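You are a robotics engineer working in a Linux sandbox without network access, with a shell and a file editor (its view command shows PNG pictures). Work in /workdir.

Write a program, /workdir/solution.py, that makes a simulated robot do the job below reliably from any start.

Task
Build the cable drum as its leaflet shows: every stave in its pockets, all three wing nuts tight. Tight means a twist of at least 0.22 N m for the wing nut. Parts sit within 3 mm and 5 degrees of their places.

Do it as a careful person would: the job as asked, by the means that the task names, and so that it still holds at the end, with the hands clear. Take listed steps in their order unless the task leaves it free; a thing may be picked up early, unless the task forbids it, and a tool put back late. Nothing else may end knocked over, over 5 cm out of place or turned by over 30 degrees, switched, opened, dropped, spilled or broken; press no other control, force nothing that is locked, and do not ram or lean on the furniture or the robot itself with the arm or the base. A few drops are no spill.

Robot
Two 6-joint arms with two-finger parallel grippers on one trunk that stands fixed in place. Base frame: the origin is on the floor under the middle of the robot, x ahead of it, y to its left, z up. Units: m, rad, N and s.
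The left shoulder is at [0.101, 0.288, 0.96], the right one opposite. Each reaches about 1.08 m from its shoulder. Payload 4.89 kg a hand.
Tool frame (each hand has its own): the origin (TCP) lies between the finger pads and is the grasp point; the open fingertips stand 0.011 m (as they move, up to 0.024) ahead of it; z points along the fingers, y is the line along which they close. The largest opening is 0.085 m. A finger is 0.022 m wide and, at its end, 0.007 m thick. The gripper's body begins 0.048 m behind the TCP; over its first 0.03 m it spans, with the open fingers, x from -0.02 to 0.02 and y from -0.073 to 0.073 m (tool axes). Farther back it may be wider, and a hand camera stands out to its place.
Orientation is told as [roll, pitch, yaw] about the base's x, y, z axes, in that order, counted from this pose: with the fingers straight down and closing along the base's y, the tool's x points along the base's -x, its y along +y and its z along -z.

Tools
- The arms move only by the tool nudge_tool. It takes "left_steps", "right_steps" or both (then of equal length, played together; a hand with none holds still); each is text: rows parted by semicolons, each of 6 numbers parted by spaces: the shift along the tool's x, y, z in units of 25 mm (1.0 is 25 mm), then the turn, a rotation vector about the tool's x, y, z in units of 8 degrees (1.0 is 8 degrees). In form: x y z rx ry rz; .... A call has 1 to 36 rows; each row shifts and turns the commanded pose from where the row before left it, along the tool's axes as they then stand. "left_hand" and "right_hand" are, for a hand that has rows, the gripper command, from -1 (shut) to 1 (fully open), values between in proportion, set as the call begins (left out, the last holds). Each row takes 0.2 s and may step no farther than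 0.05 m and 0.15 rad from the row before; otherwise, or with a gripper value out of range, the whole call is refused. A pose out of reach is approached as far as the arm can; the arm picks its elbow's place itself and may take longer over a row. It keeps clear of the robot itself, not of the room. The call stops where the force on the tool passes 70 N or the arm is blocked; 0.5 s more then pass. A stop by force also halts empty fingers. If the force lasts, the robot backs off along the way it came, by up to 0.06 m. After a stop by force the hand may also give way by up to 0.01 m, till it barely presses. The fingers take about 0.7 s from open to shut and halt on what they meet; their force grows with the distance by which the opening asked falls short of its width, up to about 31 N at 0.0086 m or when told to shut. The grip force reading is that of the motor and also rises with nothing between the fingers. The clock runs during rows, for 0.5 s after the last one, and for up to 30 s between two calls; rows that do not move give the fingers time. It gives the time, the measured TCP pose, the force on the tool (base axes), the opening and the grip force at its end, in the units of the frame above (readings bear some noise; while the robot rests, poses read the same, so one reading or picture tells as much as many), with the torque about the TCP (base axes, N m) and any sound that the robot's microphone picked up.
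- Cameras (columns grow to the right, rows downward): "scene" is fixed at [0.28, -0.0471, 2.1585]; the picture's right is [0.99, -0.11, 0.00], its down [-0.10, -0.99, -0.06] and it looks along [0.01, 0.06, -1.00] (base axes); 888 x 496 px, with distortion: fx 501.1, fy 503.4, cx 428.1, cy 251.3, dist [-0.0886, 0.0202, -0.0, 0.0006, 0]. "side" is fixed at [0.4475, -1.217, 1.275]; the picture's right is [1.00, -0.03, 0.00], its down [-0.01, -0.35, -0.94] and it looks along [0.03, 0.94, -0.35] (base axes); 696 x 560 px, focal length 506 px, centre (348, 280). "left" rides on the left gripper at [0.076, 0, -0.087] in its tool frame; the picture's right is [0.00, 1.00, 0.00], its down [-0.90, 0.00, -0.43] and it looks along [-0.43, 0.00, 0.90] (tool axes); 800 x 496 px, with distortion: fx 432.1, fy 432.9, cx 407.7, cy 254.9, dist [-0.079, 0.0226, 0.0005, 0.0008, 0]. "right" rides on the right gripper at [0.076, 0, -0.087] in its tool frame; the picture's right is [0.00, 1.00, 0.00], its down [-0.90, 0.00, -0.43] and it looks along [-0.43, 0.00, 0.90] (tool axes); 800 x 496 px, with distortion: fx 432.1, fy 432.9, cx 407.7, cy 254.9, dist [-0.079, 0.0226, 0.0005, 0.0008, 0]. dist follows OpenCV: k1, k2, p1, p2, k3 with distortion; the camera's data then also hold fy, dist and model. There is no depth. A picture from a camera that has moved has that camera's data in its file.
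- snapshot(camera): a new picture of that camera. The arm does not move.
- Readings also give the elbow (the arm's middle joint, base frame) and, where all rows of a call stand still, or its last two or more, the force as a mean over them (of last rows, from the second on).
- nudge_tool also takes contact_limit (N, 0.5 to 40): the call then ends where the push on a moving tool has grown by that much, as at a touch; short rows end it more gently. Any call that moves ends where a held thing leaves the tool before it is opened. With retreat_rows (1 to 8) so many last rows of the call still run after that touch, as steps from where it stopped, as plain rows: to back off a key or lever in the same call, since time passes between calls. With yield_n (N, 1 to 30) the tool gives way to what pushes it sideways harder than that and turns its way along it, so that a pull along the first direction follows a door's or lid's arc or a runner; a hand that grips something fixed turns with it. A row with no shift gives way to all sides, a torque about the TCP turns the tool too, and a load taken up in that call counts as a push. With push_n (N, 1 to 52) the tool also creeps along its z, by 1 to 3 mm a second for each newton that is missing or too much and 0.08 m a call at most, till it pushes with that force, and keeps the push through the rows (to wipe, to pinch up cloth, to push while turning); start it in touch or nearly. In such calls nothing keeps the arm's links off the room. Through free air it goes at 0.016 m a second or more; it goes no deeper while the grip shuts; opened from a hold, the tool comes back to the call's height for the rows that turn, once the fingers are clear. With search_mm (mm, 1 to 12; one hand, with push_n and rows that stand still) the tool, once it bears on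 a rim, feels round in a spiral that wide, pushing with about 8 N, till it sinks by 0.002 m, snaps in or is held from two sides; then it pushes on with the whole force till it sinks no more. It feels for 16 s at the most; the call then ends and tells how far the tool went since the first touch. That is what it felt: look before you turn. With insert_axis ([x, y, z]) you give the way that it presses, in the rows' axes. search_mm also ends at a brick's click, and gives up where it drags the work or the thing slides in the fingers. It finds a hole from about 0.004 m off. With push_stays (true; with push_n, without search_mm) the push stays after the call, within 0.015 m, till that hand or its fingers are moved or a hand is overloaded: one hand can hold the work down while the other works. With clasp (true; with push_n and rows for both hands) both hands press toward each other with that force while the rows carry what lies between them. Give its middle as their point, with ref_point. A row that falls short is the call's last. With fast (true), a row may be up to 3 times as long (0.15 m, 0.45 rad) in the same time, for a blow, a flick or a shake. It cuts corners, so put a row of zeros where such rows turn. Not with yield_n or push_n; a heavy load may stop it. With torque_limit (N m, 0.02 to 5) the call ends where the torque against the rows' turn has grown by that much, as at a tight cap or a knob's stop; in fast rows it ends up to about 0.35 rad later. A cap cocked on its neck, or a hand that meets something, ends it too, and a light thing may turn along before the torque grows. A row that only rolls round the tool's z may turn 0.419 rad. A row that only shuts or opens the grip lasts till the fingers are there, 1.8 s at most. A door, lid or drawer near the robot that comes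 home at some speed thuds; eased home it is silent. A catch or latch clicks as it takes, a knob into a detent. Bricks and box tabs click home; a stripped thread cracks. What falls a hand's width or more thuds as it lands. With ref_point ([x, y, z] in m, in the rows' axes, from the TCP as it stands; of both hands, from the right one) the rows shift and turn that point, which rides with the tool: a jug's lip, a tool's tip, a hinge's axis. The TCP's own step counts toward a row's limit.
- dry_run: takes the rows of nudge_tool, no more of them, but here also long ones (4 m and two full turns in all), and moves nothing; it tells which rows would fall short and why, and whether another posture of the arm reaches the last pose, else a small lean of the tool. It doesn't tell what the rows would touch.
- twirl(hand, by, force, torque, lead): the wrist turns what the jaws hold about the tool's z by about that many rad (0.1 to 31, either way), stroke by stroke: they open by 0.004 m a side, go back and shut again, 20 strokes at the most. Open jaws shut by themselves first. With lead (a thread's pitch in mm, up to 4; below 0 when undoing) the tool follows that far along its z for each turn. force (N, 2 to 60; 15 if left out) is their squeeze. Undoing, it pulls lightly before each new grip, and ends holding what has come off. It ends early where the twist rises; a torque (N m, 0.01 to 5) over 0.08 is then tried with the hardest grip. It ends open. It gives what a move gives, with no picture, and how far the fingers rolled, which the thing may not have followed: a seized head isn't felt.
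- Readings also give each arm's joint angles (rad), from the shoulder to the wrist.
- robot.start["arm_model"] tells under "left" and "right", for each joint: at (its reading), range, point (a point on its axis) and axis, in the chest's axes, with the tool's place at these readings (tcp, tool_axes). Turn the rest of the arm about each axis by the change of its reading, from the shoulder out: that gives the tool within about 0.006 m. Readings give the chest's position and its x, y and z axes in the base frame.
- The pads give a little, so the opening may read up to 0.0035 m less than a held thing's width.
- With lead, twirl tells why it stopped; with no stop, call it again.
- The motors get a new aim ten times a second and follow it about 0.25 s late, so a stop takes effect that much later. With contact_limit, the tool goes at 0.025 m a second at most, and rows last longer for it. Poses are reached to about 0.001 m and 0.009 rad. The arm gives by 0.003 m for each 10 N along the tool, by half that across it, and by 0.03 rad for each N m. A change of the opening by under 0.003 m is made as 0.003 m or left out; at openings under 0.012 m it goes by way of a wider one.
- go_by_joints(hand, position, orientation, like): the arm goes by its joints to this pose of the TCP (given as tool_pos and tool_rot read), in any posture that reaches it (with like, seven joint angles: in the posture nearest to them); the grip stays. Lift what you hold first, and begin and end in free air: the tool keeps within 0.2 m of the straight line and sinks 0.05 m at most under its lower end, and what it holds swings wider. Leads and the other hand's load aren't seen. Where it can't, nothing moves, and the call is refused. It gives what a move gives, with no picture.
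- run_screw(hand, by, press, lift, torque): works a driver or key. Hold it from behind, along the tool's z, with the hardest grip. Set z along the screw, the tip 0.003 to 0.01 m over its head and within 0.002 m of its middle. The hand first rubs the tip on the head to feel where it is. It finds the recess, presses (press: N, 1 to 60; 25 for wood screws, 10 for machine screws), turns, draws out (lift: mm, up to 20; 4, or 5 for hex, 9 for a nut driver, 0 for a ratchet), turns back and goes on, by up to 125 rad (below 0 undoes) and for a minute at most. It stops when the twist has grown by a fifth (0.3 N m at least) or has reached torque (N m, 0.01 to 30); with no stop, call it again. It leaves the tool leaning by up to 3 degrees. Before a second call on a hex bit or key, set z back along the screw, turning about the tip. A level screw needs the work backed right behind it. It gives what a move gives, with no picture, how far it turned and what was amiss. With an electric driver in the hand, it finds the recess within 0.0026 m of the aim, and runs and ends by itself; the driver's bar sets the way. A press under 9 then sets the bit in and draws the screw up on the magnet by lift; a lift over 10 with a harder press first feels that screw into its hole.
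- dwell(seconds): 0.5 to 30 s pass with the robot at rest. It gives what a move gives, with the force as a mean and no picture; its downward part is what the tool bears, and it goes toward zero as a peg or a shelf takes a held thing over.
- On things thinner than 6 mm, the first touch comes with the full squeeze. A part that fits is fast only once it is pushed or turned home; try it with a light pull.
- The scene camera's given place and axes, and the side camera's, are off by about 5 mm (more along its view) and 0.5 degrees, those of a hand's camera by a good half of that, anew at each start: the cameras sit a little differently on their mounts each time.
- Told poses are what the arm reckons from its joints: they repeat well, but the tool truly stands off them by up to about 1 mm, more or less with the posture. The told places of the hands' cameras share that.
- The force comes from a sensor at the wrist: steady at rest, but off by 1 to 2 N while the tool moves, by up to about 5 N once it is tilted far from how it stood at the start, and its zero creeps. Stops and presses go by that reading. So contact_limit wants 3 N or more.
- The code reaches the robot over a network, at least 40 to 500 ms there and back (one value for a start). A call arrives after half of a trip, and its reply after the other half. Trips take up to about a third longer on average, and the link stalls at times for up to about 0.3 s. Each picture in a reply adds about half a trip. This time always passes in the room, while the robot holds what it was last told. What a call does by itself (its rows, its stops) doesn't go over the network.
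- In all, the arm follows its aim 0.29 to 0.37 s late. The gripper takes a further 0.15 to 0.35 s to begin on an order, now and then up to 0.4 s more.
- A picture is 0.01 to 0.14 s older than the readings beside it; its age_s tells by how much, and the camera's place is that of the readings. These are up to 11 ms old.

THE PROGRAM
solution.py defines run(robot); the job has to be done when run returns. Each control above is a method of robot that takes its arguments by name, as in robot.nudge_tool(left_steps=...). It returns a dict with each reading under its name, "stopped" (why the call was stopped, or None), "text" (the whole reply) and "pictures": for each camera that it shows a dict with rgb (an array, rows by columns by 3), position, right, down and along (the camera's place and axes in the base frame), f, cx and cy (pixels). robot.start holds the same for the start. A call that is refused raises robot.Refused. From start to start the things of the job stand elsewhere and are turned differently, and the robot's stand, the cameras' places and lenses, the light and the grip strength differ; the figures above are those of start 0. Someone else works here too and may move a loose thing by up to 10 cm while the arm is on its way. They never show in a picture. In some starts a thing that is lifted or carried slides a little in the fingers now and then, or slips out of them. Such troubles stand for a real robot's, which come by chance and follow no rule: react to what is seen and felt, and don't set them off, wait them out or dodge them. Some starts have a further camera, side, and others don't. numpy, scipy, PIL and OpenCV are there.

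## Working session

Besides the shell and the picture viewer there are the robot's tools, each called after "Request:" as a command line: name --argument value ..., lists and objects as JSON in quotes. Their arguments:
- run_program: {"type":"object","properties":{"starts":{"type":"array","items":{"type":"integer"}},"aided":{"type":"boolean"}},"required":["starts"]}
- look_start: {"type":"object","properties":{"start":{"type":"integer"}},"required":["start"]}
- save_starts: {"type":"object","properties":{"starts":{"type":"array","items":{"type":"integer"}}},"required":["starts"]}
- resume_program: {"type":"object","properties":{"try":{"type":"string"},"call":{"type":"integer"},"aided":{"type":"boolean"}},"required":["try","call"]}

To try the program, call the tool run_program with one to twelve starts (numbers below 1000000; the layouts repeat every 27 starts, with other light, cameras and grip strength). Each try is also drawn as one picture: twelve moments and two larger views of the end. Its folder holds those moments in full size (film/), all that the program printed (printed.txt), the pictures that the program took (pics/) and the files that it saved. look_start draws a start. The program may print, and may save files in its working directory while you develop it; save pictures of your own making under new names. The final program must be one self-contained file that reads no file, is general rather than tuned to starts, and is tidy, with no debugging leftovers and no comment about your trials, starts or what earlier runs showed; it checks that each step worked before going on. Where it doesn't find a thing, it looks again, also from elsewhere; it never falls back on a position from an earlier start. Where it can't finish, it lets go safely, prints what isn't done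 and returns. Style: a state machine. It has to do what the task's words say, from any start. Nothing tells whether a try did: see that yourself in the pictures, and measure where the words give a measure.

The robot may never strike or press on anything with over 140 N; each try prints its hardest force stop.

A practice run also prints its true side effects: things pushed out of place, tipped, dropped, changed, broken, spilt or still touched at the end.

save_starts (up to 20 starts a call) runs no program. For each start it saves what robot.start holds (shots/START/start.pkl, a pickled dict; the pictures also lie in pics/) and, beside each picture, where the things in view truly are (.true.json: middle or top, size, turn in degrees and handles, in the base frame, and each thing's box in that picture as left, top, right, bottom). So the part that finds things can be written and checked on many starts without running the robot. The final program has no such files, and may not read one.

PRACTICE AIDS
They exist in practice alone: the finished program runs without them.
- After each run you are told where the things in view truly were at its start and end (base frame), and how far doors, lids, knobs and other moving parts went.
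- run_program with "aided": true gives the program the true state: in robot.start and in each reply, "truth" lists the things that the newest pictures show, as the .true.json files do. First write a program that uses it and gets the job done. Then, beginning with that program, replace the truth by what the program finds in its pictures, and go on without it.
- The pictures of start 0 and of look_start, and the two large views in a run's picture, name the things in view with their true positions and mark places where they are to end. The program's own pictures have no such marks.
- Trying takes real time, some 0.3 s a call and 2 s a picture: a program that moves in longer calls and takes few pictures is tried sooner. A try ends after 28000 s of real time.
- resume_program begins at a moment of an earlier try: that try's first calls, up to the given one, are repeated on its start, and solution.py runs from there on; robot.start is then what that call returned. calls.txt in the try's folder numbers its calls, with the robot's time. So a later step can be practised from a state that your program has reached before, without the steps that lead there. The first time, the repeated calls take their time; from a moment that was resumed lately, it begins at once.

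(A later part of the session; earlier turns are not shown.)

```bash
cd /workdir && cat src/e_plan.py
```

```text
# ---------------------------------------------------------------- planning grasps and places
def skin(solids, spacing):
    """Points all over the faces of convex solids."""
    points = []
    for corners in solids:
        for a, b, c in corners[ConvexHull(corners).simplices]:
            n = int(max(np.linalg.norm(b - a), np.linalg.norm(c - a)) / spacing) + 1
            points += [a + (b - a) * i / n + (c - a) * j / n for i in range(n + 1) for j in range(n + 1 - i)]
    points = np.array(points)
    return points[np.unique(np.round(points / spacing * 1.5), axis=0, return_index=True)[1]]


BODY_SKIN = skin(BODY, 0.01)
WRIST_SKIN = 0.065 * np.array([p - EZ * np.sqrt(1 - p @ p) for p in box(*[np.linspace(-1, 1, 20)] * 2, (0,)) if p @ p < 1])
MARGINS = (0.008, 0.004, 0.0015)
HOVER = 0.045
Grasp = namedtuple("Grasp", "tool width opening slack", defaults=[0.004])   # slack: how much narrower the part may prove
Transfer = namedtuple("Transfer", "side part grasp goal")                   # without a goal the part is built in
Drag = namedtuple("Drag", "side handle turn site")                          # handle: a point of the base; turn: the tool's
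Push = namedtuple("Push", "side start end")                                 # poses of the tool


@functools.lru_cache(maxsize=None)
def finger_skin(opening):
    return skin(finger_solids(opening), 0.004)


def lifted(pose, by):
    """The tool pose moved up in the plane of the pads."""
    return pose.moved(unit(EZ - pose.R[2, 1] * pose.R[:, 1]) * by)


def hover(side, pose):
    return drawn_in(side, lifted(pose, HOVER))


class Terrain:
    """The heights that a hand has to stay above."""

    def __init__(self, bench, without=None, reserved=()):
        self.bench, self.height, self.known_spots = bench, bench.height_for(), {}
        parts = [part for part in bench.parts() if part is not without]
        floors = PLAN.heights([solids_of([part])[0] for part in parts if part.is_floor])
        others = [solid for part in parts for solid in solids_of([part])[part.is_floor:]]
        others = np.maximum(bench.clutter, PLAN.heights(others + list(reserved)))
        self.things = np.maximum(floors, others)
        sides = PLAN.xy[bench.table][:, 1]
        beside = (PLAN.xy[..., 1] > sides.max() + 0.13) | (PLAN.xy[..., 1] < sides.min() - 0.13)
        ground = np.where(beside, 2.0, bench.z * PLAN.grown(bench.table.astype(np.uint8), 0.01))
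        self.tops = {m: np.max([ground, PLAN.grown(floors, m), PLAN.grown(others, m) + m], axis=0) for m in MARGINS}

    def is_under(self, points, margin):
        return (points[:, 2] > self.tops[margin][PLAN.index(points)] - 0.0015).all()

    def clears(self, side, pose, opening, margin):
        wrists = (posture(side, pose).wrists[:, None] + WRIST_SKIN).reshape(-1, 3)
        return self.is_under(np.r_[pose(finger_skin(round(opening, 3))), pose(BODY_SKIN) - EZ * 0.01, wrists], margin)

    def lets_pass(self, side, poses, load):
        """Whether the hand can carry its load through these poses, well above everything."""
        points = load.held(skin(PIECES[load.kind], 0.006))
        return all(reachable(side, pose) and self.clears(side, pose.raised(-0.02), load.width, MARGINS[0])
                   and self.is_under(pose.raised(-0.02)(points), MARGINS[0]) for pose in poses)

    def admits(self, side, pose, opening, margin):
        """Whether the hand can come down to this pose and leave it again."""
        if not reachable(side, pose) or not self.clears(side, pose, opening, margin):
            return False
        low = hover(side, pose)
        high = drawn_in(side, low.at_height(max(low.p[2], self.height)))
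        way = [low, high] + [low.moved((end.p - low.p) * t) for end in (pose, high) for t in (0.3, 0.6)]
        return reachable(side, high) and all(self.clears(side, p, opening, margin) for p in way if apart(p.p, pose.p) > 1e-4)

    def spots(self, side, near, radius):
        key = side, tuple(near), round(radius, 3)
        if key not in self.known_spots:
            self.known_spots[key] = self.find_spots(*key)
        return self.known_spots[key]

    def find_spots(self, side, near, radius):
        """Free places on the mat within easy reach, the best first."""
        low = PLAN.room((self.things == 0) & self.bench.table)
        tall = PLAN.room(self.things < self.bench.z + 0.05)
        cost = (apart(PLAN.xy, near) - 4 * np.minimum(low, radius + 0.04) - 2 * np.minimum(tall, 0.14)
                - 4 * np.minimum(PLAN.room(self.bench.table), 0.11))
        suits = (low > radius + 0.014) & (tall > 0.08) & (distance_from(side, PLAN.xy) < 0.82)
        return [np.array([*PLAN.xy[cell], self.bench.z]) for cell in PLAN.peaks(np.where(suits, 2 - cost, 0), 0, 0.04)]


def low_grasp(point, axis, tilt, width, play=0.012):
    """Close along this axis on a point, with the pads' lowest corner 7 mm under it."""
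    inset = np.interp(abs(tilt), deg([0, 30, 45, 60]), [FINGER_HALF, 0.007, 0.00535, 0.00406])
    back = (0.007 - inset * np.sin(abs(tilt))) / np.cos(tilt)
    R = rz(heading(axis) - np.pi / 2) @ rx(np.arcsin(axis[2])) @ facing(0, tilt)
    return Grasp(Pose(point - R @ (np.sign(tilt) * (FINGER_HALF - inset), 0, fingertip(width) - back), R), width, width + play)


def comes_round(grasp, part):
    """Whether the open fingers get down to this grasp without touching the part itself."""
    fingers = finger_skin(grasp.opening)
    points = part.pose.inv()(np.concatenate([lifted(grasp.tool, by)(fingers[fingers[:, 2] > -0.02]) for by in (0, 0.005, 0.01, 0.015)]))
    return all((np.c_[points, np.ones(len(points))] @ ConvexHull(piece).equations.T).max(1).min() > 0.0008 for piece in PIECES[part.kind])


def fitting_grasps(part):
    """Grasps from above, in which the part can be built in."""
    if part.kind == "cover":
        grasps = [low_grasp(EZ * 0.0095, outward(deg(90 + a) - part.pose.yaw), deg(t), 2 * BUSH_R, 0.02)
                  for t in (0, 20) for a in (0, 30, -30, 60, -60)]
    elif not part.upright:
        grasps = []
    elif part.kind == "washer":
        grasps = [low_grasp(EZ * WASHER_T, axis, 0, 2 * WASHER_R) for axis in ring(12)]
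    elif part.kind == "nut":
        grasps = [low_grasp(EZ * 0.0115, axis, 0, NUT_SPAN) for axis in ring(2)]
    else:
        grasps = [Grasp(Pose((aside, 0, STAVE_L / 2 + up), facing(a, deg(t))), STAVE_T, opening)
                  for up, opening, asides in ((0, 0.03, [0]), (0.008, 0.021, [0, 0.012, -0.012])) for aside in asides
                  for t in (0, 7, -7, 14, -14) for a in angles(2)]
    return [grasp._replace(tool=part.pose @ grasp.tool) for grasp in grasps]


def carrying_grasps(part):
    """Any grasps of a loose part, the safest first."""
    pose, lowest = part.pose, part.corners[:, 2].min() + 0.008

    def low(points, axes, tilts, width):
        return [low_grasp(np.maximum(p, (-np.inf, -np.inf, lowest)), s * axis, deg(t), width)
                for p in points for t in tilts for axis in axes for s in (1, -1)]

    def level(axis):
        return [unit(axis * LEVEL)] if abs(axis[2]) < 0.35 else []

    if part.kind == "washer":
        axes, tilts = ring(36)[:18] if part.upright else level(pose.R[:, 0]), (0, -15, -25, -35, -45, 20, -55)
        return low([part.middle], axes, tilts, 2 * WASHER_R) + low([part.middle], level(pose.R[:, 2]), tilts, WASHER_T)
    if part.kind == "nut":
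        rolled, tips, wings = abs(part.roll) > 0.1, pose(EZ * NUT_WIDEST), level(pose.R[:, 0])        # a low tip needs a level pad
        by_tips = low([tips], wings, (0,) if rolled else (0, 15, 30, -30, -40, -50, 40, -15, -60), NUT_SPAN)
        aside = [tips + shift * np.cross(EZ, axis) for axis in wings for shift in (0, 0.006, -0.006)]
        by_tips += [g._replace(opening=NUT_SPAN + 0.007) for g in low(aside, wings, (0,) if rolled else (0, -8, 8, -15, 15), NUT_SPAN)]
        by_hub = low([pose(EZ * 0.005)], level(pose.R[:, 1]), (0, -25, 25, -45), 2 * NUT_R)
        tilts = (0, -12, 12, -25, 25, -40, 40, -55)
        by_wing = [g._replace(opening=0.017) for across, width in ((WING_ACROSS, WING_W), (EY, WING_T))
                   for s in sorted((1, -1), key=lambda s: -s * part.roll)
                   for g in low([pose(WING_END * (s, 1, 1))], level(pose.R @ (across * (s, 1, 1))), tilts, width)]
        by_ends = [g._replace(slack=0.012) for g in low([part.middle], level(pose.R[:, 2]), tilts, NUT_H)]
        return by_tips + by_hub + [g for g in by_wing + by_ends if comes_round(g, part)]
    points = [pose(EZ * along) for along in (0, 0.02, -0.02, 0.035, -0.035)]
    grasps = [grasp for axis, width in zip(pose.R.T, (STAVE_W, STAVE_T)) if abs(axis[2]) < 0.75
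              for grasp in low(points, [axis], (0, -45, -55, 35, -20, 20, -35, 45), width)]
    grasps = [g for g in grasps if g.tool.inv()(part.corners)[:, 2].min() > -0.04]
    return [g._replace(tool=lifted(g.tool, by)) for by in (0, 0.003) for g in grasps]


def rests(part):
    """The ways in which a part may be put down, in ranks: to stand, to lie, and as it is."""
    ranks = {"washer": [[rx(tilt) for tilt in deg([0, 30, 50])], [part.pose.R]],
             "nut": [[rx(tilt) @ rz(part.roll) for tilt in tilts] for tilts in (deg([0, 15, 30]), (NUT_TIPPED, deg(90), deg(150)))] + [[part.pose.R]],
             "stave": [[rx(0), rx(np.pi)], [turn(deg(a)) for turn in (rx, ry) for a in (90, -90)]]}[part.kind]
    return [[rested(part.kind, R) for R in rank] for rank in ranks]


def settled(kind, pose):
    """The part once it is let go in this pose: a washer that leans falls flat, a nut rocks onto its base or its hub."""
    part, tilt = Part(kind, pose), np.arccos(np.clip(pose.R[2, 2], -1, 1))
    if deg(5) < pose.lean < deg({"washer": 60, "nut": 35}.get(kind, 0)):
        ground = part.corners[:, 2].min()
        pivot = part.corners[part.corners[:, 2] < ground + 0.001].mean(0)
        turn = rot(unit(np.cross(EZ, pose.R[:, 2])) * ((0 if tilt < np.pi / 2 else NUT_TIPPED) - tilt))
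        part.pose = Pose(pivot + turn @ (pose.p - pivot), turn @ pose.R)
        part.pose = part.pose.raised(ground - part.corners[:, 2].min())
    return part


def within(grasp, part, rank):
    """Those of the rests into which the part can be put in this grasp, with the hand off the bench."""
    def stays_off(tool):
        return (tool.R[2, 2] < -0.45 and abs(tool.R[2, 1]) < 0.3
                and tool(finger_skin(grasp.width))[:, 2].min() > -0.0005 and tool(BODY_SKIN)[:, 2].min() > 0.01)

    return [rest for rest in rank if stays_off(rest @ part.pose.inv() @ grasp.tool)]


def promising(bench, grasps):
    """Those grasps that have not failed twice."""
    return [g for g in grasps if sum(np.linalg.norm(g.tool.p - t.p) < 0.004 and g.tool.angle_to(t) < 0.1 for t in bench.failed_grasps) < 2]


def plan_pick(bench, parts, arms):
    """The best of these parts to build in as it stands, with hand and grasp; None if there is none."""
    for margin in MARGINS[:3 if parts and parts[0].kind == "stave" else 2]:
        for part in parts:
            terrain = Terrain(bench, part)
            for side in sides_by_distance(part.middle):
                def cost(grasp):
                    tilt = np.arccos(min(1.0, -grasp.tool.R[:, 2] @ part.pose.R[:, 2]))
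                    return 100 * tilt - 5000 * grasp.opening + abs(posture(side, grasp.tool).roll - arms[side].roll)

                for grasp in sorted(promising(bench, fitting_grasps(part)), key=cost):
                    if terrain.admits(side, grasp.tool, grasp.opening, margin):
                        return Transfer(side, part, grasp, None)
    return None


def placings(terrain, side, part, grasp, rank):
    """Yields poses on free spots of the mat in which the hand can leave the part, the best first."""
    def awkwardness(goal):
        q = posture(side, goal @ hand)
        return abs(q.roll - roll) + 2 * abs(q.bend - np.pi / 2) + 2 * max(q.pitch, 0)

    hand, roll = part.pose.inv() @ grasp.tool, posture(side, grasp.tool).roll
    for rest in within(grasp, part, rank):
        for spot in terrain.spots(side, part.middle, apart(Part(part.kind, rest).corners, ORIGIN).max()):
            for goal in sorted((Pose(spot, rz(a)) @ rest for a in angles(16)), key=awkwardness):
                if terrain.admits(side, goal @ hand, grasp.opening, MARGINS[0]):
                    yield goal


def resting_place(bench, side, part, grasp):
    """Where to put down a part that a hand holds, if need be with the fingertips touching first; None if there is no room."""
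    if part.kind == "cover":
        return Pose(bench.cover_home.p, rz(part.pose.yaw))
    terrain = Terrain(bench)
    for overhang, rank in itertools.product((0, 0.004, 0.008), rests(part)):
        for goal in placings(terrain, side, part, grasp._replace(tool=grasp.tool @ Pose(EZ * -overhang)), rank):
            return goal
    return None


def plan_staging(bench, part, reserved=(), urgent=True):
    """How to bring a part to a free spot: standing it up if that can be done in one go, else a step toward that."""
    here, there, ranks = Terrain(bench, part), Terrain(bench, part, reserved), rests(part)

    def handy(side, staged, rank):
        """Whether the next step can be taken from there."""
        grasps = fitting_grasps(staged) or (g for g in carrying_grasps(staged) if any(within(g, staged, r) for r in ranks[:rank]))
        return any(there.admits(side, g.tool, g.opening, MARGINS[0]) for g in grasps)

    grasps = promising(bench, carrying_grasps(part) + fitting_grasps(part))
    for margins in (MARGINS[:2], MARGINS[2:])[:1 + urgent]:
        for rank, margin, side in itertools.product(range(len(ranks)), margins, sides_by_distance(part.middle)):
            usable = (g for g in grasps if here.admits(side, g.tool, g.opening, margin) and within(g, part, ranks[rank]))
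            for grasp in itertools.islice(usable, 12):
                for goal in itertools.islice(placings(there, side, part, grasp, ranks[rank]), 40):
                    if handy(side, settled(part.kind, goal), rank):
                        return Transfer(side, part, grasp, goal)
    return None


def plan_push(bench, part):
    """How to push a washer or a nut away from what it lies against, with the shut fingers; None if that gains nothing."""
    whole, bare, corners = Terrain(bench), Terrain(bench, part), part.corners
    floor = corners[:, 2].min()
    room = PLAN.room((np.abs(np.maximum(bare.things, bench.z) - floor) < 0.003) & bench.table)
    strokes, gap = [], room[PLAN.index(corners)].min()
    for way, length in itertools.product(ring(48), (0.03, 0.06, 0.09, 0.12)):
        gaps = room[PLAN.index(corners + np.linspace(0.006, length, 12)[:, None, None] * way)].min(1)
        if gaps.min() >= min(gap, 0.004) and gap + 0.006 < gaps[-1] and gap < 0.025:
            strokes.append((min(gaps[-1], 0.03) - 0.05 * length, way, length))
    for _, way, length in sorted(strokes, key=lambda s: -s[0]):
        behind = part.middle - way * (((part.middle - corners) @ way).max() + 0.017)
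        for aside, tilt, sense in itertools.product((0, 0.007, -0.007), (0, 20, -20), (1, -1)):
            tips = np.array([*(behind + aside * np.cross(EZ, way))[:2], floor + 0.0095])
            for start, *_ in promising(bench, [low_grasp(tips, sense * way, deg(tilt), 0)]):
                stroke = [start.moved(way * by) for by in np.linspace(length + 0.008, 0, 9)]
                for side in sides_by_distance(part.middle):
                    if (whole.admits(side, start, 0, MARGINS[2]) and bare.admits(side, stroke[0], 0, MARGINS[2])
                            and all(bare.clears(side, pose, 0, MARGINS[2]) for pose in stroke)):
                        return Push(side, start, stroke[0])
    return None


def plan_freeing(bench, part, reserved=(), urgent=True):
    """Plan to stage a part or, failing that, to push it to where it can be grasped."""
    return plan_staging(bench, part, reserved, urgent) or (plan_push(bench, part) if urgent and part.kind != "stave" else None)


def plan_unblocking(bench, part):
    """Plan to take a stave out of the ring again, where the ring keeps the hand from a part; None if that is no help."""
    bare = copy.copy(bench)
    bare.filled = set()
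    wanted = bench.filled and not bench.covered and plan_staging(bare, part)
    if not wanted:
        return None
    fingers = wanted.grasp.tool(finger_skin(wanted.grasp.opening))
    index = min(bench.filled, key=lambda i: apart(fingers, bench.pocket(i).p).min())
    bench.filled.remove(index)
    bench.loose.append(Part("stave", bench.pocket(index)))
    return plan_staging(bench, bench.loose[-1])


def drum_room(bench, site):
    """The solids that the drum fills at this site and on its way there."""
    return [cylinder(FLANGE_R, 0, COVER_H, site)] + [cylinder(FLANGE_R + 0.01, -FLANGE_T, 0, p) for p in np.linspace(bench.base.middle, site, 12)]


def plan_clearing(bench, site):
    """Plan to move a part off a flange, out of the base's way, or from near or behind the drum to be; None if none needs it."""
    way = np.linspace(bench.base.middle, site, 12)
    for part in sorted(bench.loose, key=lambda p: (-round(p.middle[2], 2), apart(p.middle, site))):
        on_cover = apart(part.middle, bench.cover.middle) < FLANGE_R + 0.01
        near = apart(part.middle, site) < FLANGE_R + (0.05 if part.kind == "washer" else 0.075)
        in_the_way = apart(way, part.middle).min() < FLANGE_R + 0.032 < apart(way[0], part.middle) + 0.002
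        far = min(distance_from(side, part.middle) for side in MIRROR) > 0.9
        if (on_cover or near or in_the_way or far) and not (part.kind == "stave" and part.upright):
            urgent = on_cover or near or in_the_way or len(bench.filled) == len(POCKETS)
            if plan := plan_freeing(bench, part, drum_room(bench, site), urgent) or near and plan_unblocking(bench, part):
                return plan
    return None


def free_room(bench, parts=()):
    """A map of the distance to the nearest thing that the drum must not touch."""
    things = [bench.rack, *parts] + [bench.cover] * (not bench.covered)
    return PLAN.room(np.maximum(bench.clutter, PLAN.heights(solids_of(things))) == 0)


def building_site(bench):
    """Where to drag the base so that both hands reach all round it; None if it stands well."""
    shortfall = np.max([*(distance_from(side, PLAN.xy) - 0.82 for side in MIRROR),
                        FLANGE_R - 0.006 - PLAN.room(bench.table), FLANGE_R + 0.006 - free_room(bench)], axis=0)
    if shortfall[PLAN.index(bench.base.middle)] <= max(0, shortfall.min() + 0.006) + (0.02 if bench.filled else 0):
        return None
    cost = np.maximum(shortfall, -0.012) + 0.02 * apart(PLAN.xy, bench.base.middle) - 0.05 * PLAN.room(bench.table)
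    return np.array([*PLAN.xy[np.unravel_index(cost.argmin(), PLAN.shape)], bench.base.middle[2]])


def drag_path(base, handle, site):
    """The base's poses as it is dragged by a point of a bolt: it slides along and turns after the bolt."""
    count = int(np.ceil(apart(base.p, site) / 0.014))
    step, poses = (site - base.p) / count, [base]
    for _ in range(count):
        poses.append(poses[-1].moved(step).spun(np.cross(poses[-1].R @ handle, step)[2] / 0.088 ** 2))
    return poses


def plan_drag(bench, site):
    """How to drag the base to the site by a bolt that has no nut; None if no hand can."""
    base, options = bench.base.pose, []
    height = BOLT_H + (0.017 if bench.covered else 0.007 if bench.filled else -0.02)
    handles = [bolt + EZ * height for index, bolt in enumerate(BOLTS) if index not in bench.nutted]
    for handle in sorted(handles, key=lambda h: apart(base(h), site))[:2]:
        ends = [bench, bench.with_drum_at(drag_path(base, handle, site)[-1])]
        options.append((handle, [(Terrain(end, end.base), end.base.pose(handle)) for end in ends]))
    yaws = sorted(angles(12), key=lambda a: abs(np.cos(a - heading(site - base.p))) + abs(wrap(a)) / 4)
    for tilt, (handle, ends) in itertools.product(deg([0, 15, 30]), options):
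        for side, yaw in itertools.product(sides_by_distance(base(handle)), yaws):
            if all(terrain.admits(side, Pose(point, facing(yaw, -tilt)), 0.03, MARGINS[1]) for terrain, point in ends):
                return Drag(side, handle, facing(yaw, -tilt), site)
    return None


def plan_room(bench, parts, attempt):
    """Plan to drag the drum aside, to get at one of these parts or at an unseen one at its foot; None if it is hemmed in."""
    home = bench.base.middle
    room = np.minimum(free_room(bench, [p for p in bench.loose if apart(p.middle, home) > FLANGE_R]), PLAN.room(bench.table) + 0.03)

    def is_free(site):
        least = min(FLANGE_R + 0.004, room[PLAN.index(home)] - 0.003)
        return room[PLAN.index(site)] > FLANGE_R + 0.008 and room[PLAN.index(np.linspace(home, site, 10))].min() > least

    def helps(site):
        aside = bench.with_drum_at(Pose(site, bench.base.pose.R))
        return any(plan_freeing(aside, part, drum_room(aside, home)) for part in parts)

    sites = [site for way in ring(12) for site in itertools.islice(filter(is_free, home + np.outer((0.13, 0.1, 0.07), way)), 1)]
    sites.sort(key=lambda site: -apart(site, (parts + [bench.rack])[0].middle))
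    sites = sites[attempt:] + sites[:attempt]
    return next(filter(None, (plan_drag(bench, site) for site in itertools.chain(filter(helps, sites[:5]), sites))), None)
```

```bash
cd /workdir && cat src/g_job.py
```

```text
# ---------------------------------------------------------------- the job
class State(Enum):
    SURVEY = auto()
    CHOOSE = auto()
    MOVE_BASE = auto()
    SIGHT_BOLTS = auto()
    PUSH = auto()
    PICK = auto()
    STAGE = auto()
    SET_STAVE = auto()
    SET_COVER = auto()
    SET_WASHER = auto()
    START_NUT = auto()
    RUN_NUT = auto()
    TIGHTEN_NUT = auto()
    INSPECT = auto()
    RECOVER = auto()
    LEAVE = auto()
    REPORT = auto()
    END = auto()


BEGINS = {Transfer: State.PICK, Drag: State.MOVE_BASE, Push: State.PUSH}
BUILDS = {"stave": State.SET_STAVE, "cover": State.SET_COVER, "washer": State.SET_WASHER, "nut": State.START_NUT}
PARK = {side: Pose(flip @ (0.48, -0.42, 1.06), DOWN) for side, flip in MIRROR.items()}
# Where the hands look from, round by round: x, y, z, then heading and tilt in degrees.
ROUNDS = [{"right": [(0.68, -0.14, 1.08, 0, 0), (0.8, -0.2, 1.08, 0, 8), (0.68, -0.4, 1.08, 0, 0)],
           "left": [(0.68, 0.4, 1.08, 0, 0), (0.86, 0.36, 1.08, 0, 8), (0.82, 0.12, 1.08, 0, 15), (0.68, 0.12, 1.08, 0, 0)]},
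          {"right": [(0.74, -0.46, 1.06, 20, 5), (0.86, -0.3, 1.06, 20, 15), (0.8, -0.06, 1.06, 10, 18), (0.64, -0.24, 1.06, 0, 0)],
           "left": [(0.74, 0.46, 1.06, -20, 5), (0.92, 0.3, 1.06, 0, 22), (0.76, 0.02, 1.06, -10, 10), (0.62, 0.24, 1.06, 0, 0)]},
          {"right": [(0.94, -0.36, 1.02, 150, -20), (0.9, -0.08, 1.02, 150, -20)],
           "left": [(0.96, 0.42, 1.02, -150, -20), (0.88, 0.26, 1.02, -150, -22), (0.86, 0.06, 1.02, -150, -22)]}]
SNUG, TIGHT = 0.15, 0.3         # N m; the task asks for 0.22
LAST_ROLL = ROLL_LIMIT - 0.2
PATIENCE, TROUBLE_COST, SEARCH_COST = 400, 10, 70       # steps without progress; what a trouble and a search count for


class Job:
    def __init__(self, robot):
        readings = dict(robot.start)
        self.arms = {side: Arm(robot, side, readings) for side in MIRROR}
        self.bench = Bench()
        self.plan = None
        self.surveys = self.searches = self.progress = self.effort = 0
        self.done = False

    def step(self, state):
        """Run one state and give the next."""
        try:
            following = getattr(self, state.name.lower())()
        except Exception as trouble:
            print(f"{state.name}: {trouble}")
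            self.effort += TROUBLE_COST
            following = State.REPORT if state is State.LEAVE else State.RECOVER
        self.effort += 1
        if self.bench.progress > self.progress:
            self.progress, self.effort, self.bench.failed_grasps = self.bench.progress, 0, []
        given_up = self.effort > PATIENCE and state in (State.RECOVER, State.CHOOSE)
        return State.LEAVE if given_up else following

    # ------------------------------------------------------------ shared actions
    def travel(self, arm, goal, opening=None):
        hang = 0.0
        if arm.load:
            corners = arm.load.held(np.concatenate(PIECES[arm.load.kind]))
            hang = -min((corners @ pose.R[2]).min() for pose in [arm.pose] + arm.line(arm.pose, goal, 1))
        arm.travel(goal, self.bench.height_for(hang) if self.bench.base else PARK[arm.side].p[2], opening)

    def park(self, arm):
        if apart(arm.pose.p, PARK[arm.side].p) > 0.06:
            self.travel(arm, PARK[arm.side])

    def use(self, side):
        """This arm, with the other one out of its way."""
        for arm in self.arms.values():
            if arm.side != side:
                self.park(arm)
        return self.arms[side]

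    def use_nearest(self, point):
        return self.use(min(MIRROR, key=lambda side: apart(self.arms[side].pose.p, point)))

    def look_from(self, vantages):
        views = []
        for side in vantages:
            arm, shots = self.use(side), []
            for x, y, z, yaw, tilt in vantages[side]:
                self.travel(arm, drawn_in(side, Pose((x, y, z), facing(deg(yaw), deg(tilt)))), OPEN)
                shots.append(arm.shoot())
            if arm.mount is None:
                arm.calibrate([shot[0] for shot in shots])
            views += map(arm.view, shots)
        return views

    def look_at_drum(self, arm):
        self.travel(arm, Pose(self.bench.base.middle + EX * 0.01, DOWN).at_height(self.bench.height_for()), OPEN)
        return arm.look()

    def feel_bench(self):
        """Touch the mat with the fingertips to learn its height."""
        side = sides_by_distance(self.bench.rack.middle)[0]
        terrain = Terrain(self.bench)
        for spot in terrain.spots(side, self.bench.base.middle, 0.01):
            tool = Pose(spot + EZ * fingertip(0.02), DOWN)
            if terrain.admits(side, tool, 0.02, MARGINS[0]):
                arm = self.use(side)
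                self.travel(arm, tool.raised(0.02), 0.02)
                touched = arm.feel(tool.raised(-0.01), 4, 0.002)
                z = arm.pose.p[2] - fingertip(arm.reading("width"))
                arm.move(hover(side, arm.pose))
                if touched and abs(z - spot[2]) < 0.006:
                    self.bench.z, self.bench.z_felt = z, True
                    return
        raise Trouble("the bench top could not be felt")

    def set_down(self, arm, goal):
        """Put the load on the bench, carrying it low where the way is free, and see that it stays so."""
        above = hover(arm.side, arm.aim(goal))
        if Terrain(self.bench).lets_pass(arm.side, arm.line(arm.pose, above, 0.01), arm.load):
            arm.move(above)
        else:
            self.travel(arm, above)
        arm.check_load(arm.look())
        arm.move(drawn_in(arm.side, arm.aim(goal).raised(0.015)), step=0.015)
        arm.feel(arm.aim(goal).raised(-0.008), 5)
        part = settled(arm.load.kind, Pose([*arm.carried.p[:2], goal.p[2]], goal.R))
        if part.kind == "cover":
            self.bench.cover = part
        else:
            self.bench.loose.append(part)
        arm.move(arm.pose.raised(0.0005))
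        arm.let_go()
        part.pose = self.bench.refit(part, arm.look())

    def feel_round(self, arm, goal, entry, force, spacing):
        """Lower the load toward its place again and again, keeping near where it sank most; yields how high it stops."""
        shifts, best, lowest = [ORIGIN, *ring(6) * spacing, *ring(12) * 2 * spacing], ORIGIN, np.inf
        for _ in range(14):
            shift = shifts.pop(np.argmin(apart(shifts, best) + 0.1 * apart(shifts, ORIGIN)))
            height = arm.touch_down(goal.moved(shift), entry, force)
            yield height
            if height < lowest - 0.0006:
                best, lowest = shift, height

    def seat(self, arm, goal, entry, force, spacing):
        """Lower the load into its place. Where it stops early, it may also have slid in the fingers."""
        for _ in range(3):
            for height in self.feel_round(arm, goal, entry, force, spacing):
                if height < -0.0035:
                    raise Trouble(f"the {arm.load.kind} finds no seat")
                if height < 0.0035:
                    return
                believed = arm.carried
                arm.check_load(arm.look())
                if np.linalg.norm(arm.carried.p - believed.p) > 0.002:
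                    break
            else:
                break
        raise Trouble(f"the {arm.load.kind} does not go into its place")

    def over_bolt(self, arm, index, spins):
        """Hold the load over a bolt in the first of these turns that the wrist allows; gives the load's pose on the top flange."""
        bench = self.bench
        over = bench.on_bolt(index, BOLT_OUT + 0.03)
        spin = next((a for a in spins if reachable(arm.side, arm.aim(over.spun(a)))), None)
        if spin is None:
            raise Trouble("the bolt is out of reach")
        self.travel(arm, arm.aim(over.spun(spin)))
        view = arm.look()
        arm.check_load(view)
        return bench.find_bolt(index, view.behind(solids_of([Part(arm.load.kind, arm.carried)]), 1)).spun(spin)

    def come_round_nut(self, index, turn, opening, tips_at):
        """Bring the fingers round the nut on a bolt, turned so to its wings, with their tips at the height that tips_at gives."""
        above = Pose(self.bench.on_bolt(index, BUSH_H + 0.025 + HOVER).p, DOWN)
        arm = self.use_nearest(above.p)
        if np.linalg.norm(arm.pose.p - above.p) > 0.012:
            self.travel(arm, above, NUT_SPAN + 0.01)
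        nut = self.bench.find_nut(index, arm.look())
        tools = [Pose(nut.p, facing(nut.yaw + turn + a)).at_height(tips_at(nut) + fingertip(opening - 0.01)) for a in angles(2)]
        tool = min(tools, key=lambda t: abs(posture(arm.side, t).roll + LAST_ROLL - np.pi / 2))
        arm.move(tool.at_height(arm.pose.p[2]), opening)
        arm.lower(tool)
        return arm, tool

    # ------------------------------------------------------------ states
    def survey(self):
        """Look all over the bench, from more places as long as a part is missing."""
        bench, views, first = self.bench, [], self.surveys % 2
        self.surveys += 1
        for vantages in (ROUNDS[first], ROUNDS[1 - first], ROUNDS[2]):
            views += self.look_from(vantages)
            bench.update(views)
            if not bench.z_felt:
                self.feel_bench()
                bench.update(views)
            if bench.cover_in_the_way or all(bench.missing(kind) <= 0 for kind in ("stave", "washer", "nut")):
                break
        return State.CHOOSE

    def choose(self):
        """The next step in the leaflet's order."""
        bench = self.bench
        if bench.cover_in_the_way:
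            side, cover, grasp, _ = self.plan_cover()
            self.plan = Transfer(side, cover, grasp, resting_place(bench, side, cover, grasp))
            return State.PICK
        site = building_site(bench) if len(bench.nutted) < len(BOLTS) else None
        if site is not None or not bench.covered:
            self.plan = plan_clearing(bench, bench.base.middle if site is None else site) or site is not None and plan_drag(bench, site)
            if self.plan:
                return BEGINS[type(self.plan)]
        if len(bench.filled) < len(POCKETS):
            return self.fetch("stave")
        if not bench.covered:
            self.plan = self.plan_cover()
            return State.SIGHT_BOLTS
        if len(bench.washered) < len(BOLTS):
            return self.fetch("washer")
        if bench.nutted - bench.snug:
            return State.RUN_NUT
        if len(bench.nutted) < len(BOLTS):
            return self.fetch("nut")
        return State.TIGHTEN_NUT if bench.snug - bench.tight else State.INSPECT

    def plan_cover(self):
        transfer = plan_pick(self.bench, [self.bench.cover], self.arms)
        if transfer is None:
            self.bench.failed_grasps = []
            raise Trouble("no hand can get at the top flange")
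        return transfer

    def fetch(self, kind):
        """Plan to pick a part of this kind, or first to bring one to where it can be picked. Staves out of the rack go first."""
        bench = self.bench
        parts = sorted(bench.spare(kind), key=lambda p: apart(p.middle, bench.base.middle))
        for group in ([p for p in parts if not bench.racked(p)], [p for p in parts if bench.racked(p)]):
            self.plan = plan_pick(bench, group, self.arms) or next(filter(None, (plan_freeing(bench, p) for p in group)), None)
            if self.plan:
                return BEGINS[type(self.plan)]
        self.plan, bench.failed_grasps = plan_room(bench, parts, self.searches), []
        self.searches += 1
        self.effort += SEARCH_COST
        if self.plan is None:
            raise Trouble(f"no {kind} is in sight and in reach")
        print(f"No {kind} is in sight and in reach; the drum is drawn aside.")
        return State.MOVE_BASE

    def move_base(self):
        """Drag the base by one of its bolts."""
        bench, (side, handle, R, site) = self.bench, self.plan
        arm = self.use(side)
        self.travel(arm, drawn_in(side, Pose(bench.base.pose(handle), R).raised(0.07)), 0.034)
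        if not bench.filled:
            bench.refit_base([arm.look()])
        arm.lower(Pose(bench.base.pose(handle), R))
        arm.grip(0)
        if not arm.holds(2 * BOLT_R):
            raise Trouble("the fingers missed the bolt")
        path = drag_path(bench.base.pose, handle, site)
        arm.play([Pose(pose(handle), R).at_height(arm.pose.p[2]) for pose in path[1:] + path[-1:]])
        if not arm.holds(2 * BOLT_R):
            raise Trouble("the base flange did not follow")
        arm.grip(0.034)
        arm.move(drawn_in(side, arm.pose.raised(0.09)))
        if bench.filled:
            bench.base.pose = path[-1]
            return State.SURVEY
        views = [arm.look()]
        bench.base.pose = best_guess(views, BASE, around(path[-1], (0, 0.021, 0.003), (1, 0.021, 0.003), (5, deg(16), deg(2))), 0.003, 60)
        bench.refit_base(views)
        return State.CHOOSE

    def push(self):
        """Slide a part along with the fingertips; a survey shows where it has come to lie."""
        side, start, end = self.plan
        arm = self.use(side)
        self.bench.failed_grasps.append(start)
        self.effort += TROUBLE_COST
        self.travel(arm, hover(side, start), 0)
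        arm.lower(start)
        arm.feel(end, 8, 0.005)
        arm.move(arm.pose.moved(unit(start.p - end.p) * 0.008))
        arm.rise()
        return State.SURVEY

    def sight_bolts(self):
        """The top flange will hide the bolts from the hand that carries it, so that hand looks at them first."""
        self.bench.refit_bolts([self.look_at_drum(self.use(self.plan.side))])
        return State.PICK

    def pick(self):
        """Look at the part from just above, close on it and lift it clear."""
        bench, (side, part, grasp, goal) = self.bench, self.plan
        arm, expected = self.use(side), part.pose
        bench.failed_grasps.append(grasp.tool)
        self.travel(arm, hover(side, grasp.tool), grasp.opening)
        part.pose = bench.refit(part, arm.look())
        if np.linalg.norm(part.pose.p - expected.p) > 0.006 or part.pose.angle_to(expected) > deg(12):
            return State.CHOOSE
        tool = part.pose @ expected.inv() @ grasp.tool
        arm.lower(tool)
        if part.kind == "nut" and abs(part.roll) > 0.1 and grasp.width == NUT_SPAN:
            arm.skim(grasp.width)
        arm.grip(0)
        if not arm.holds(grasp.width, grasp.slack):
            raise Trouble(f"the fingers missed the {part.kind}")
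        bench.failed_grasps.pop()
        bench.loose = [other for other in bench.loose if other is not part]
        held = tool.inv() @ part.pose
        held.p[::2] = (arm.pose.inv() @ part.pose).p[::2]       # across the pads the fingers have centred it
        arm.take_over(part.kind, held)
        arm.rise()
        return State.STAGE if goal else BUILDS[part.kind]

    def stage(self):
        """Where the top flange has lain on the drum, it may have knocked the staves."""
        self.set_down(self.arms[self.plan.side], self.plan.goal)
        return State.SURVEY if self.plan.part.kind == "cover" else State.CHOOSE

    def set_stave(self):
        """The camera looks from the side of the ring that is still open. The full ring is checked by a survey."""
        bench, arm = self.bench, self.arms[self.plan.side]
        index = bench.next_pocket()

        def cost(flip):
            tool = arm.aim(bench.pocket(index).spun(flip))
            return abs(posture(arm.side, tool).roll) > ROLL_LIMIT - 0.15, tool.R[:, 0] @ bench.pocket(index).R[:, 0] < 0

        flip = min(angles(2), key=cost)
        self.travel(arm, drawn_in(arm.side, arm.aim(bench.pocket(index).spun(flip).at_height(bench.height_for(STAVE_L / 2)))))
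        view = arm.look()
        arm.check_load(view)
        bench.refit_base([view], [Part("stave", arm.carried)])
        goal = bench.pocket(index).spun(flip)
        arm.move(arm.aim(goal.raised(0.03)), step=0.03)
        if arm.feel(arm.aim(goal.raised(0.013)), 8, 0.005):
            raise Trouble("something lies over the pocket")
        self.seat(arm, goal, 0.013, 8, 0.0015)
        bench.filled.add(index)
        arm.let_go(0.01)
        return State.CHOOSE if len(bench.filled) < len(POCKETS) else State.SURVEY

    def set_cover(self):
        bench, arm = self.bench, self.arms[self.plan.side]
        goal = min((bench.base.pose.spun(a).raised(COVER_H) for a in angles(3)), key=arm.carried.angle_to)
        entry = BOLT_OUT + FLANGE_T + 0.004
        self.travel(arm, arm.aim(goal.raised(entry + 0.012)))
        arm.check_load(arm.look())
        self.seat(arm, goal, entry, 10, 0.0011)
        bench.covered = True
        bench.move_drum(bench.base.pose)
        arm.let_go(0.016)
        bench.refit_drum(self.look_at_drum(arm))
        return State.CHOOSE

    def set_washer(self):
        """The fingers close along the rim, clear of the bush."""
        bench, arm = self.bench, self.arms[self.plan.side]
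        index = min(set(range(len(BOLTS))) - bench.washered)
        inward = heading(-BOLTS[index]) - arm.load.held.inv().yaw
        self.seat(arm, self.over_bolt(arm, index, inward + deg([0, 25, -25, 50, -50])), BOLT_OUT + 0.003, 5, 0.0015)
        bench.washered.add(index)
        arm.let_go(0.01)
        return State.CHOOSE

    def start_nut(self):
        """Feel for where the nut sinks onto the bolt's tip, and give it its first turn."""
        bench, arm = self.bench, self.arms[self.plan.side]
        index = min(set(range(len(BOLTS))) - bench.nutted)
        spins = sorted(angles(48), key=lambda a: abs(posture(arm.side, arm.aim(bench.on_bolt(index).spun(a))).roll + LAST_ROLL - 0.05))
        on_tip = self.over_bolt(arm, index, spins).raised(BOLT_OUT)
        if arm.load.held.lean > deg(7):
            raise Trouble("the nut sits askew in the fingers")
        beside = arm.touch_down(on_tip.moved(on_tip.R[:, 0] * 0.0035), 0.003, 4)
        if abs(beside) > 0.0025 or not any(height < beside - 0.0016 for height in self.feel_round(arm, on_tip, 0.003, 4, 0.0011)):
            raise Trouble("the nut does not sink onto the bolt")
        nut = Pose(arm.carried.p, on_tip.R).raised(-0.0006)
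        arm.move(arm.aim(nut))
        first = arm.roll
        way = [arm.aim(nut.spun(-a).raised(-a * PITCH / (2 * np.pi))) for a in np.arange(0.135, LAST_ROLL - first, 0.135)]
        if arm.play(way, torque_limit=0.25):
            arm.move(arm.aim(nut))
            if not arm.feel(arm.pose.raised(0.01), 6):
                raise Trouble("the nut jams on the bolt")
        bench.nutted.add(index)
        arm.let_go(0.01)
        return State.CHOOSE

    def run_nut(self):
        """Half turns by the wing tips, with the fingertips just over the bush, until the nut bears."""
        bench, opening = self.bench, NUT_SPAN + 0.01
        index = min(bench.nutted - bench.snug)
        arm, tool = self.come_round_nut(index, np.pi / 2, opening, lambda nut: bench.on_bolt(index, BUSH_H + 0.0035).p[2])
        for _ in range(16):
            bears = arm.turn(LAST_ROLL - arm.roll, 0, torque_limit=SNUG)
            if not arm.holds(NUT_SPAN):
                raise Trouble("the fingers slipped off the wings")
            if bears:
                break
            arm.turn(-np.pi, opening)
            arm.settle(Pose(tool.p, facing(arm.pose.yaw + np.pi)), 0.0006)
        arm.let_go(0.01)
        nut = bench.find_nut(index, arm.look())
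        down = nut.p[2] < bench.on_bolt(index, WASHER_T + 0.003).p[2]
        if bears and down:
            bench.snug.add(index)
        elif not bears and not down:
            print("The nut has not caught the thread.")
            bench.nutted.remove(index)
            bench.loose.append(Part("nut", nut))
        return State.CHOOSE

    def tighten_nut(self):
        """The last twist is given with the pads flat on the wings, just over the hub."""
        bench = self.bench
        index = min(bench.snug - bench.tight)
        seat = bench.on_bolt(index, WASHER_T).p[2]
        arm, _ = self.come_round_nut(index, 0, 0.018, lambda nut: max(nut.p[2], seat) + 0.0125)
        arm.grip(0)
        if not arm.holds(WING_T):
            raise Trouble("the fingers missed the wings")
        idle, tight = arm.twist, False
        arm.turn(LAST_ROLL - 0.15 - arm.roll, step=0.14, torque_limit=TIGHT - 0.03)
        while not tight and arm.roll < LAST_ROLL and arm.holds(WING_T + 0.002, 0.006):
            arm.turn(0.12)
            tight = arm.twist - idle > TIGHT
        arm.let_go(0.014)
        if tight and bench.find_nut(index, arm.look()).p[2] > seat + 0.003:
            raise Trouble("the nut is tight before it is down")
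        if tight:
            bench.tight.add(index)
        return State.CHOOSE

    def inspect(self):
        """A last look: the top flange lies on the drum, and every bolt has its washer and its nut."""
        bench = self.bench
        view = self.look_at_drum(self.use_nearest(bench.base.middle))
        bench.refit_drum(view)
        bench.update_bolts([view])
        self.done = len(bench.washered & bench.tight) == len(BOLTS)
        return State.LEAVE if self.done else State.SURVEY

    def recover(self):
        """Put down what a hand still holds and get clear; then everything is looked at anew."""
        for arm in self.arms.values():
            if arm.load and arm.regrip():
                grasp = Grasp(arm.pose, arm.load.width, arm.load.width + 0.012)
                if goal := resting_place(self.bench, arm.side, Part(arm.load.kind, arm.carried), grasp):
                    self.set_down(arm, goal)
                else:
                    arm.lay_down(self.bench.z)
            elif arm.reading("finger_force") > 5:
                arm.let_go(0.008)
            elif self.bench.base and arm.pose.p[2] < self.bench.height_for() - 0.01:
                arm.rise()
        return State.SURVEY

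    def leave(self):
        """Take both hands away, empty."""
        for arm in self.arms.values():
            if arm.load and arm.regrip():
                arm.lay_down(self.bench.z)
            self.park(arm)
        return State.REPORT

    def report(self):
        bench = self.bench
        print("The drum is built." if self.done else
              f"Not done: {9 - len(bench.filled)} staves, {1 - bench.covered} top flange, {3 - len(bench.washered)} washers "
              f"and {3 - len(bench.nutted)} nuts are not in place; {3 - len(bench.tight)} nuts are not tight.")
        return State.END


def run(robot):
    job, state = Job(robot), State.SURVEY
    while state is not State.END:
        state = job.step(state)
```

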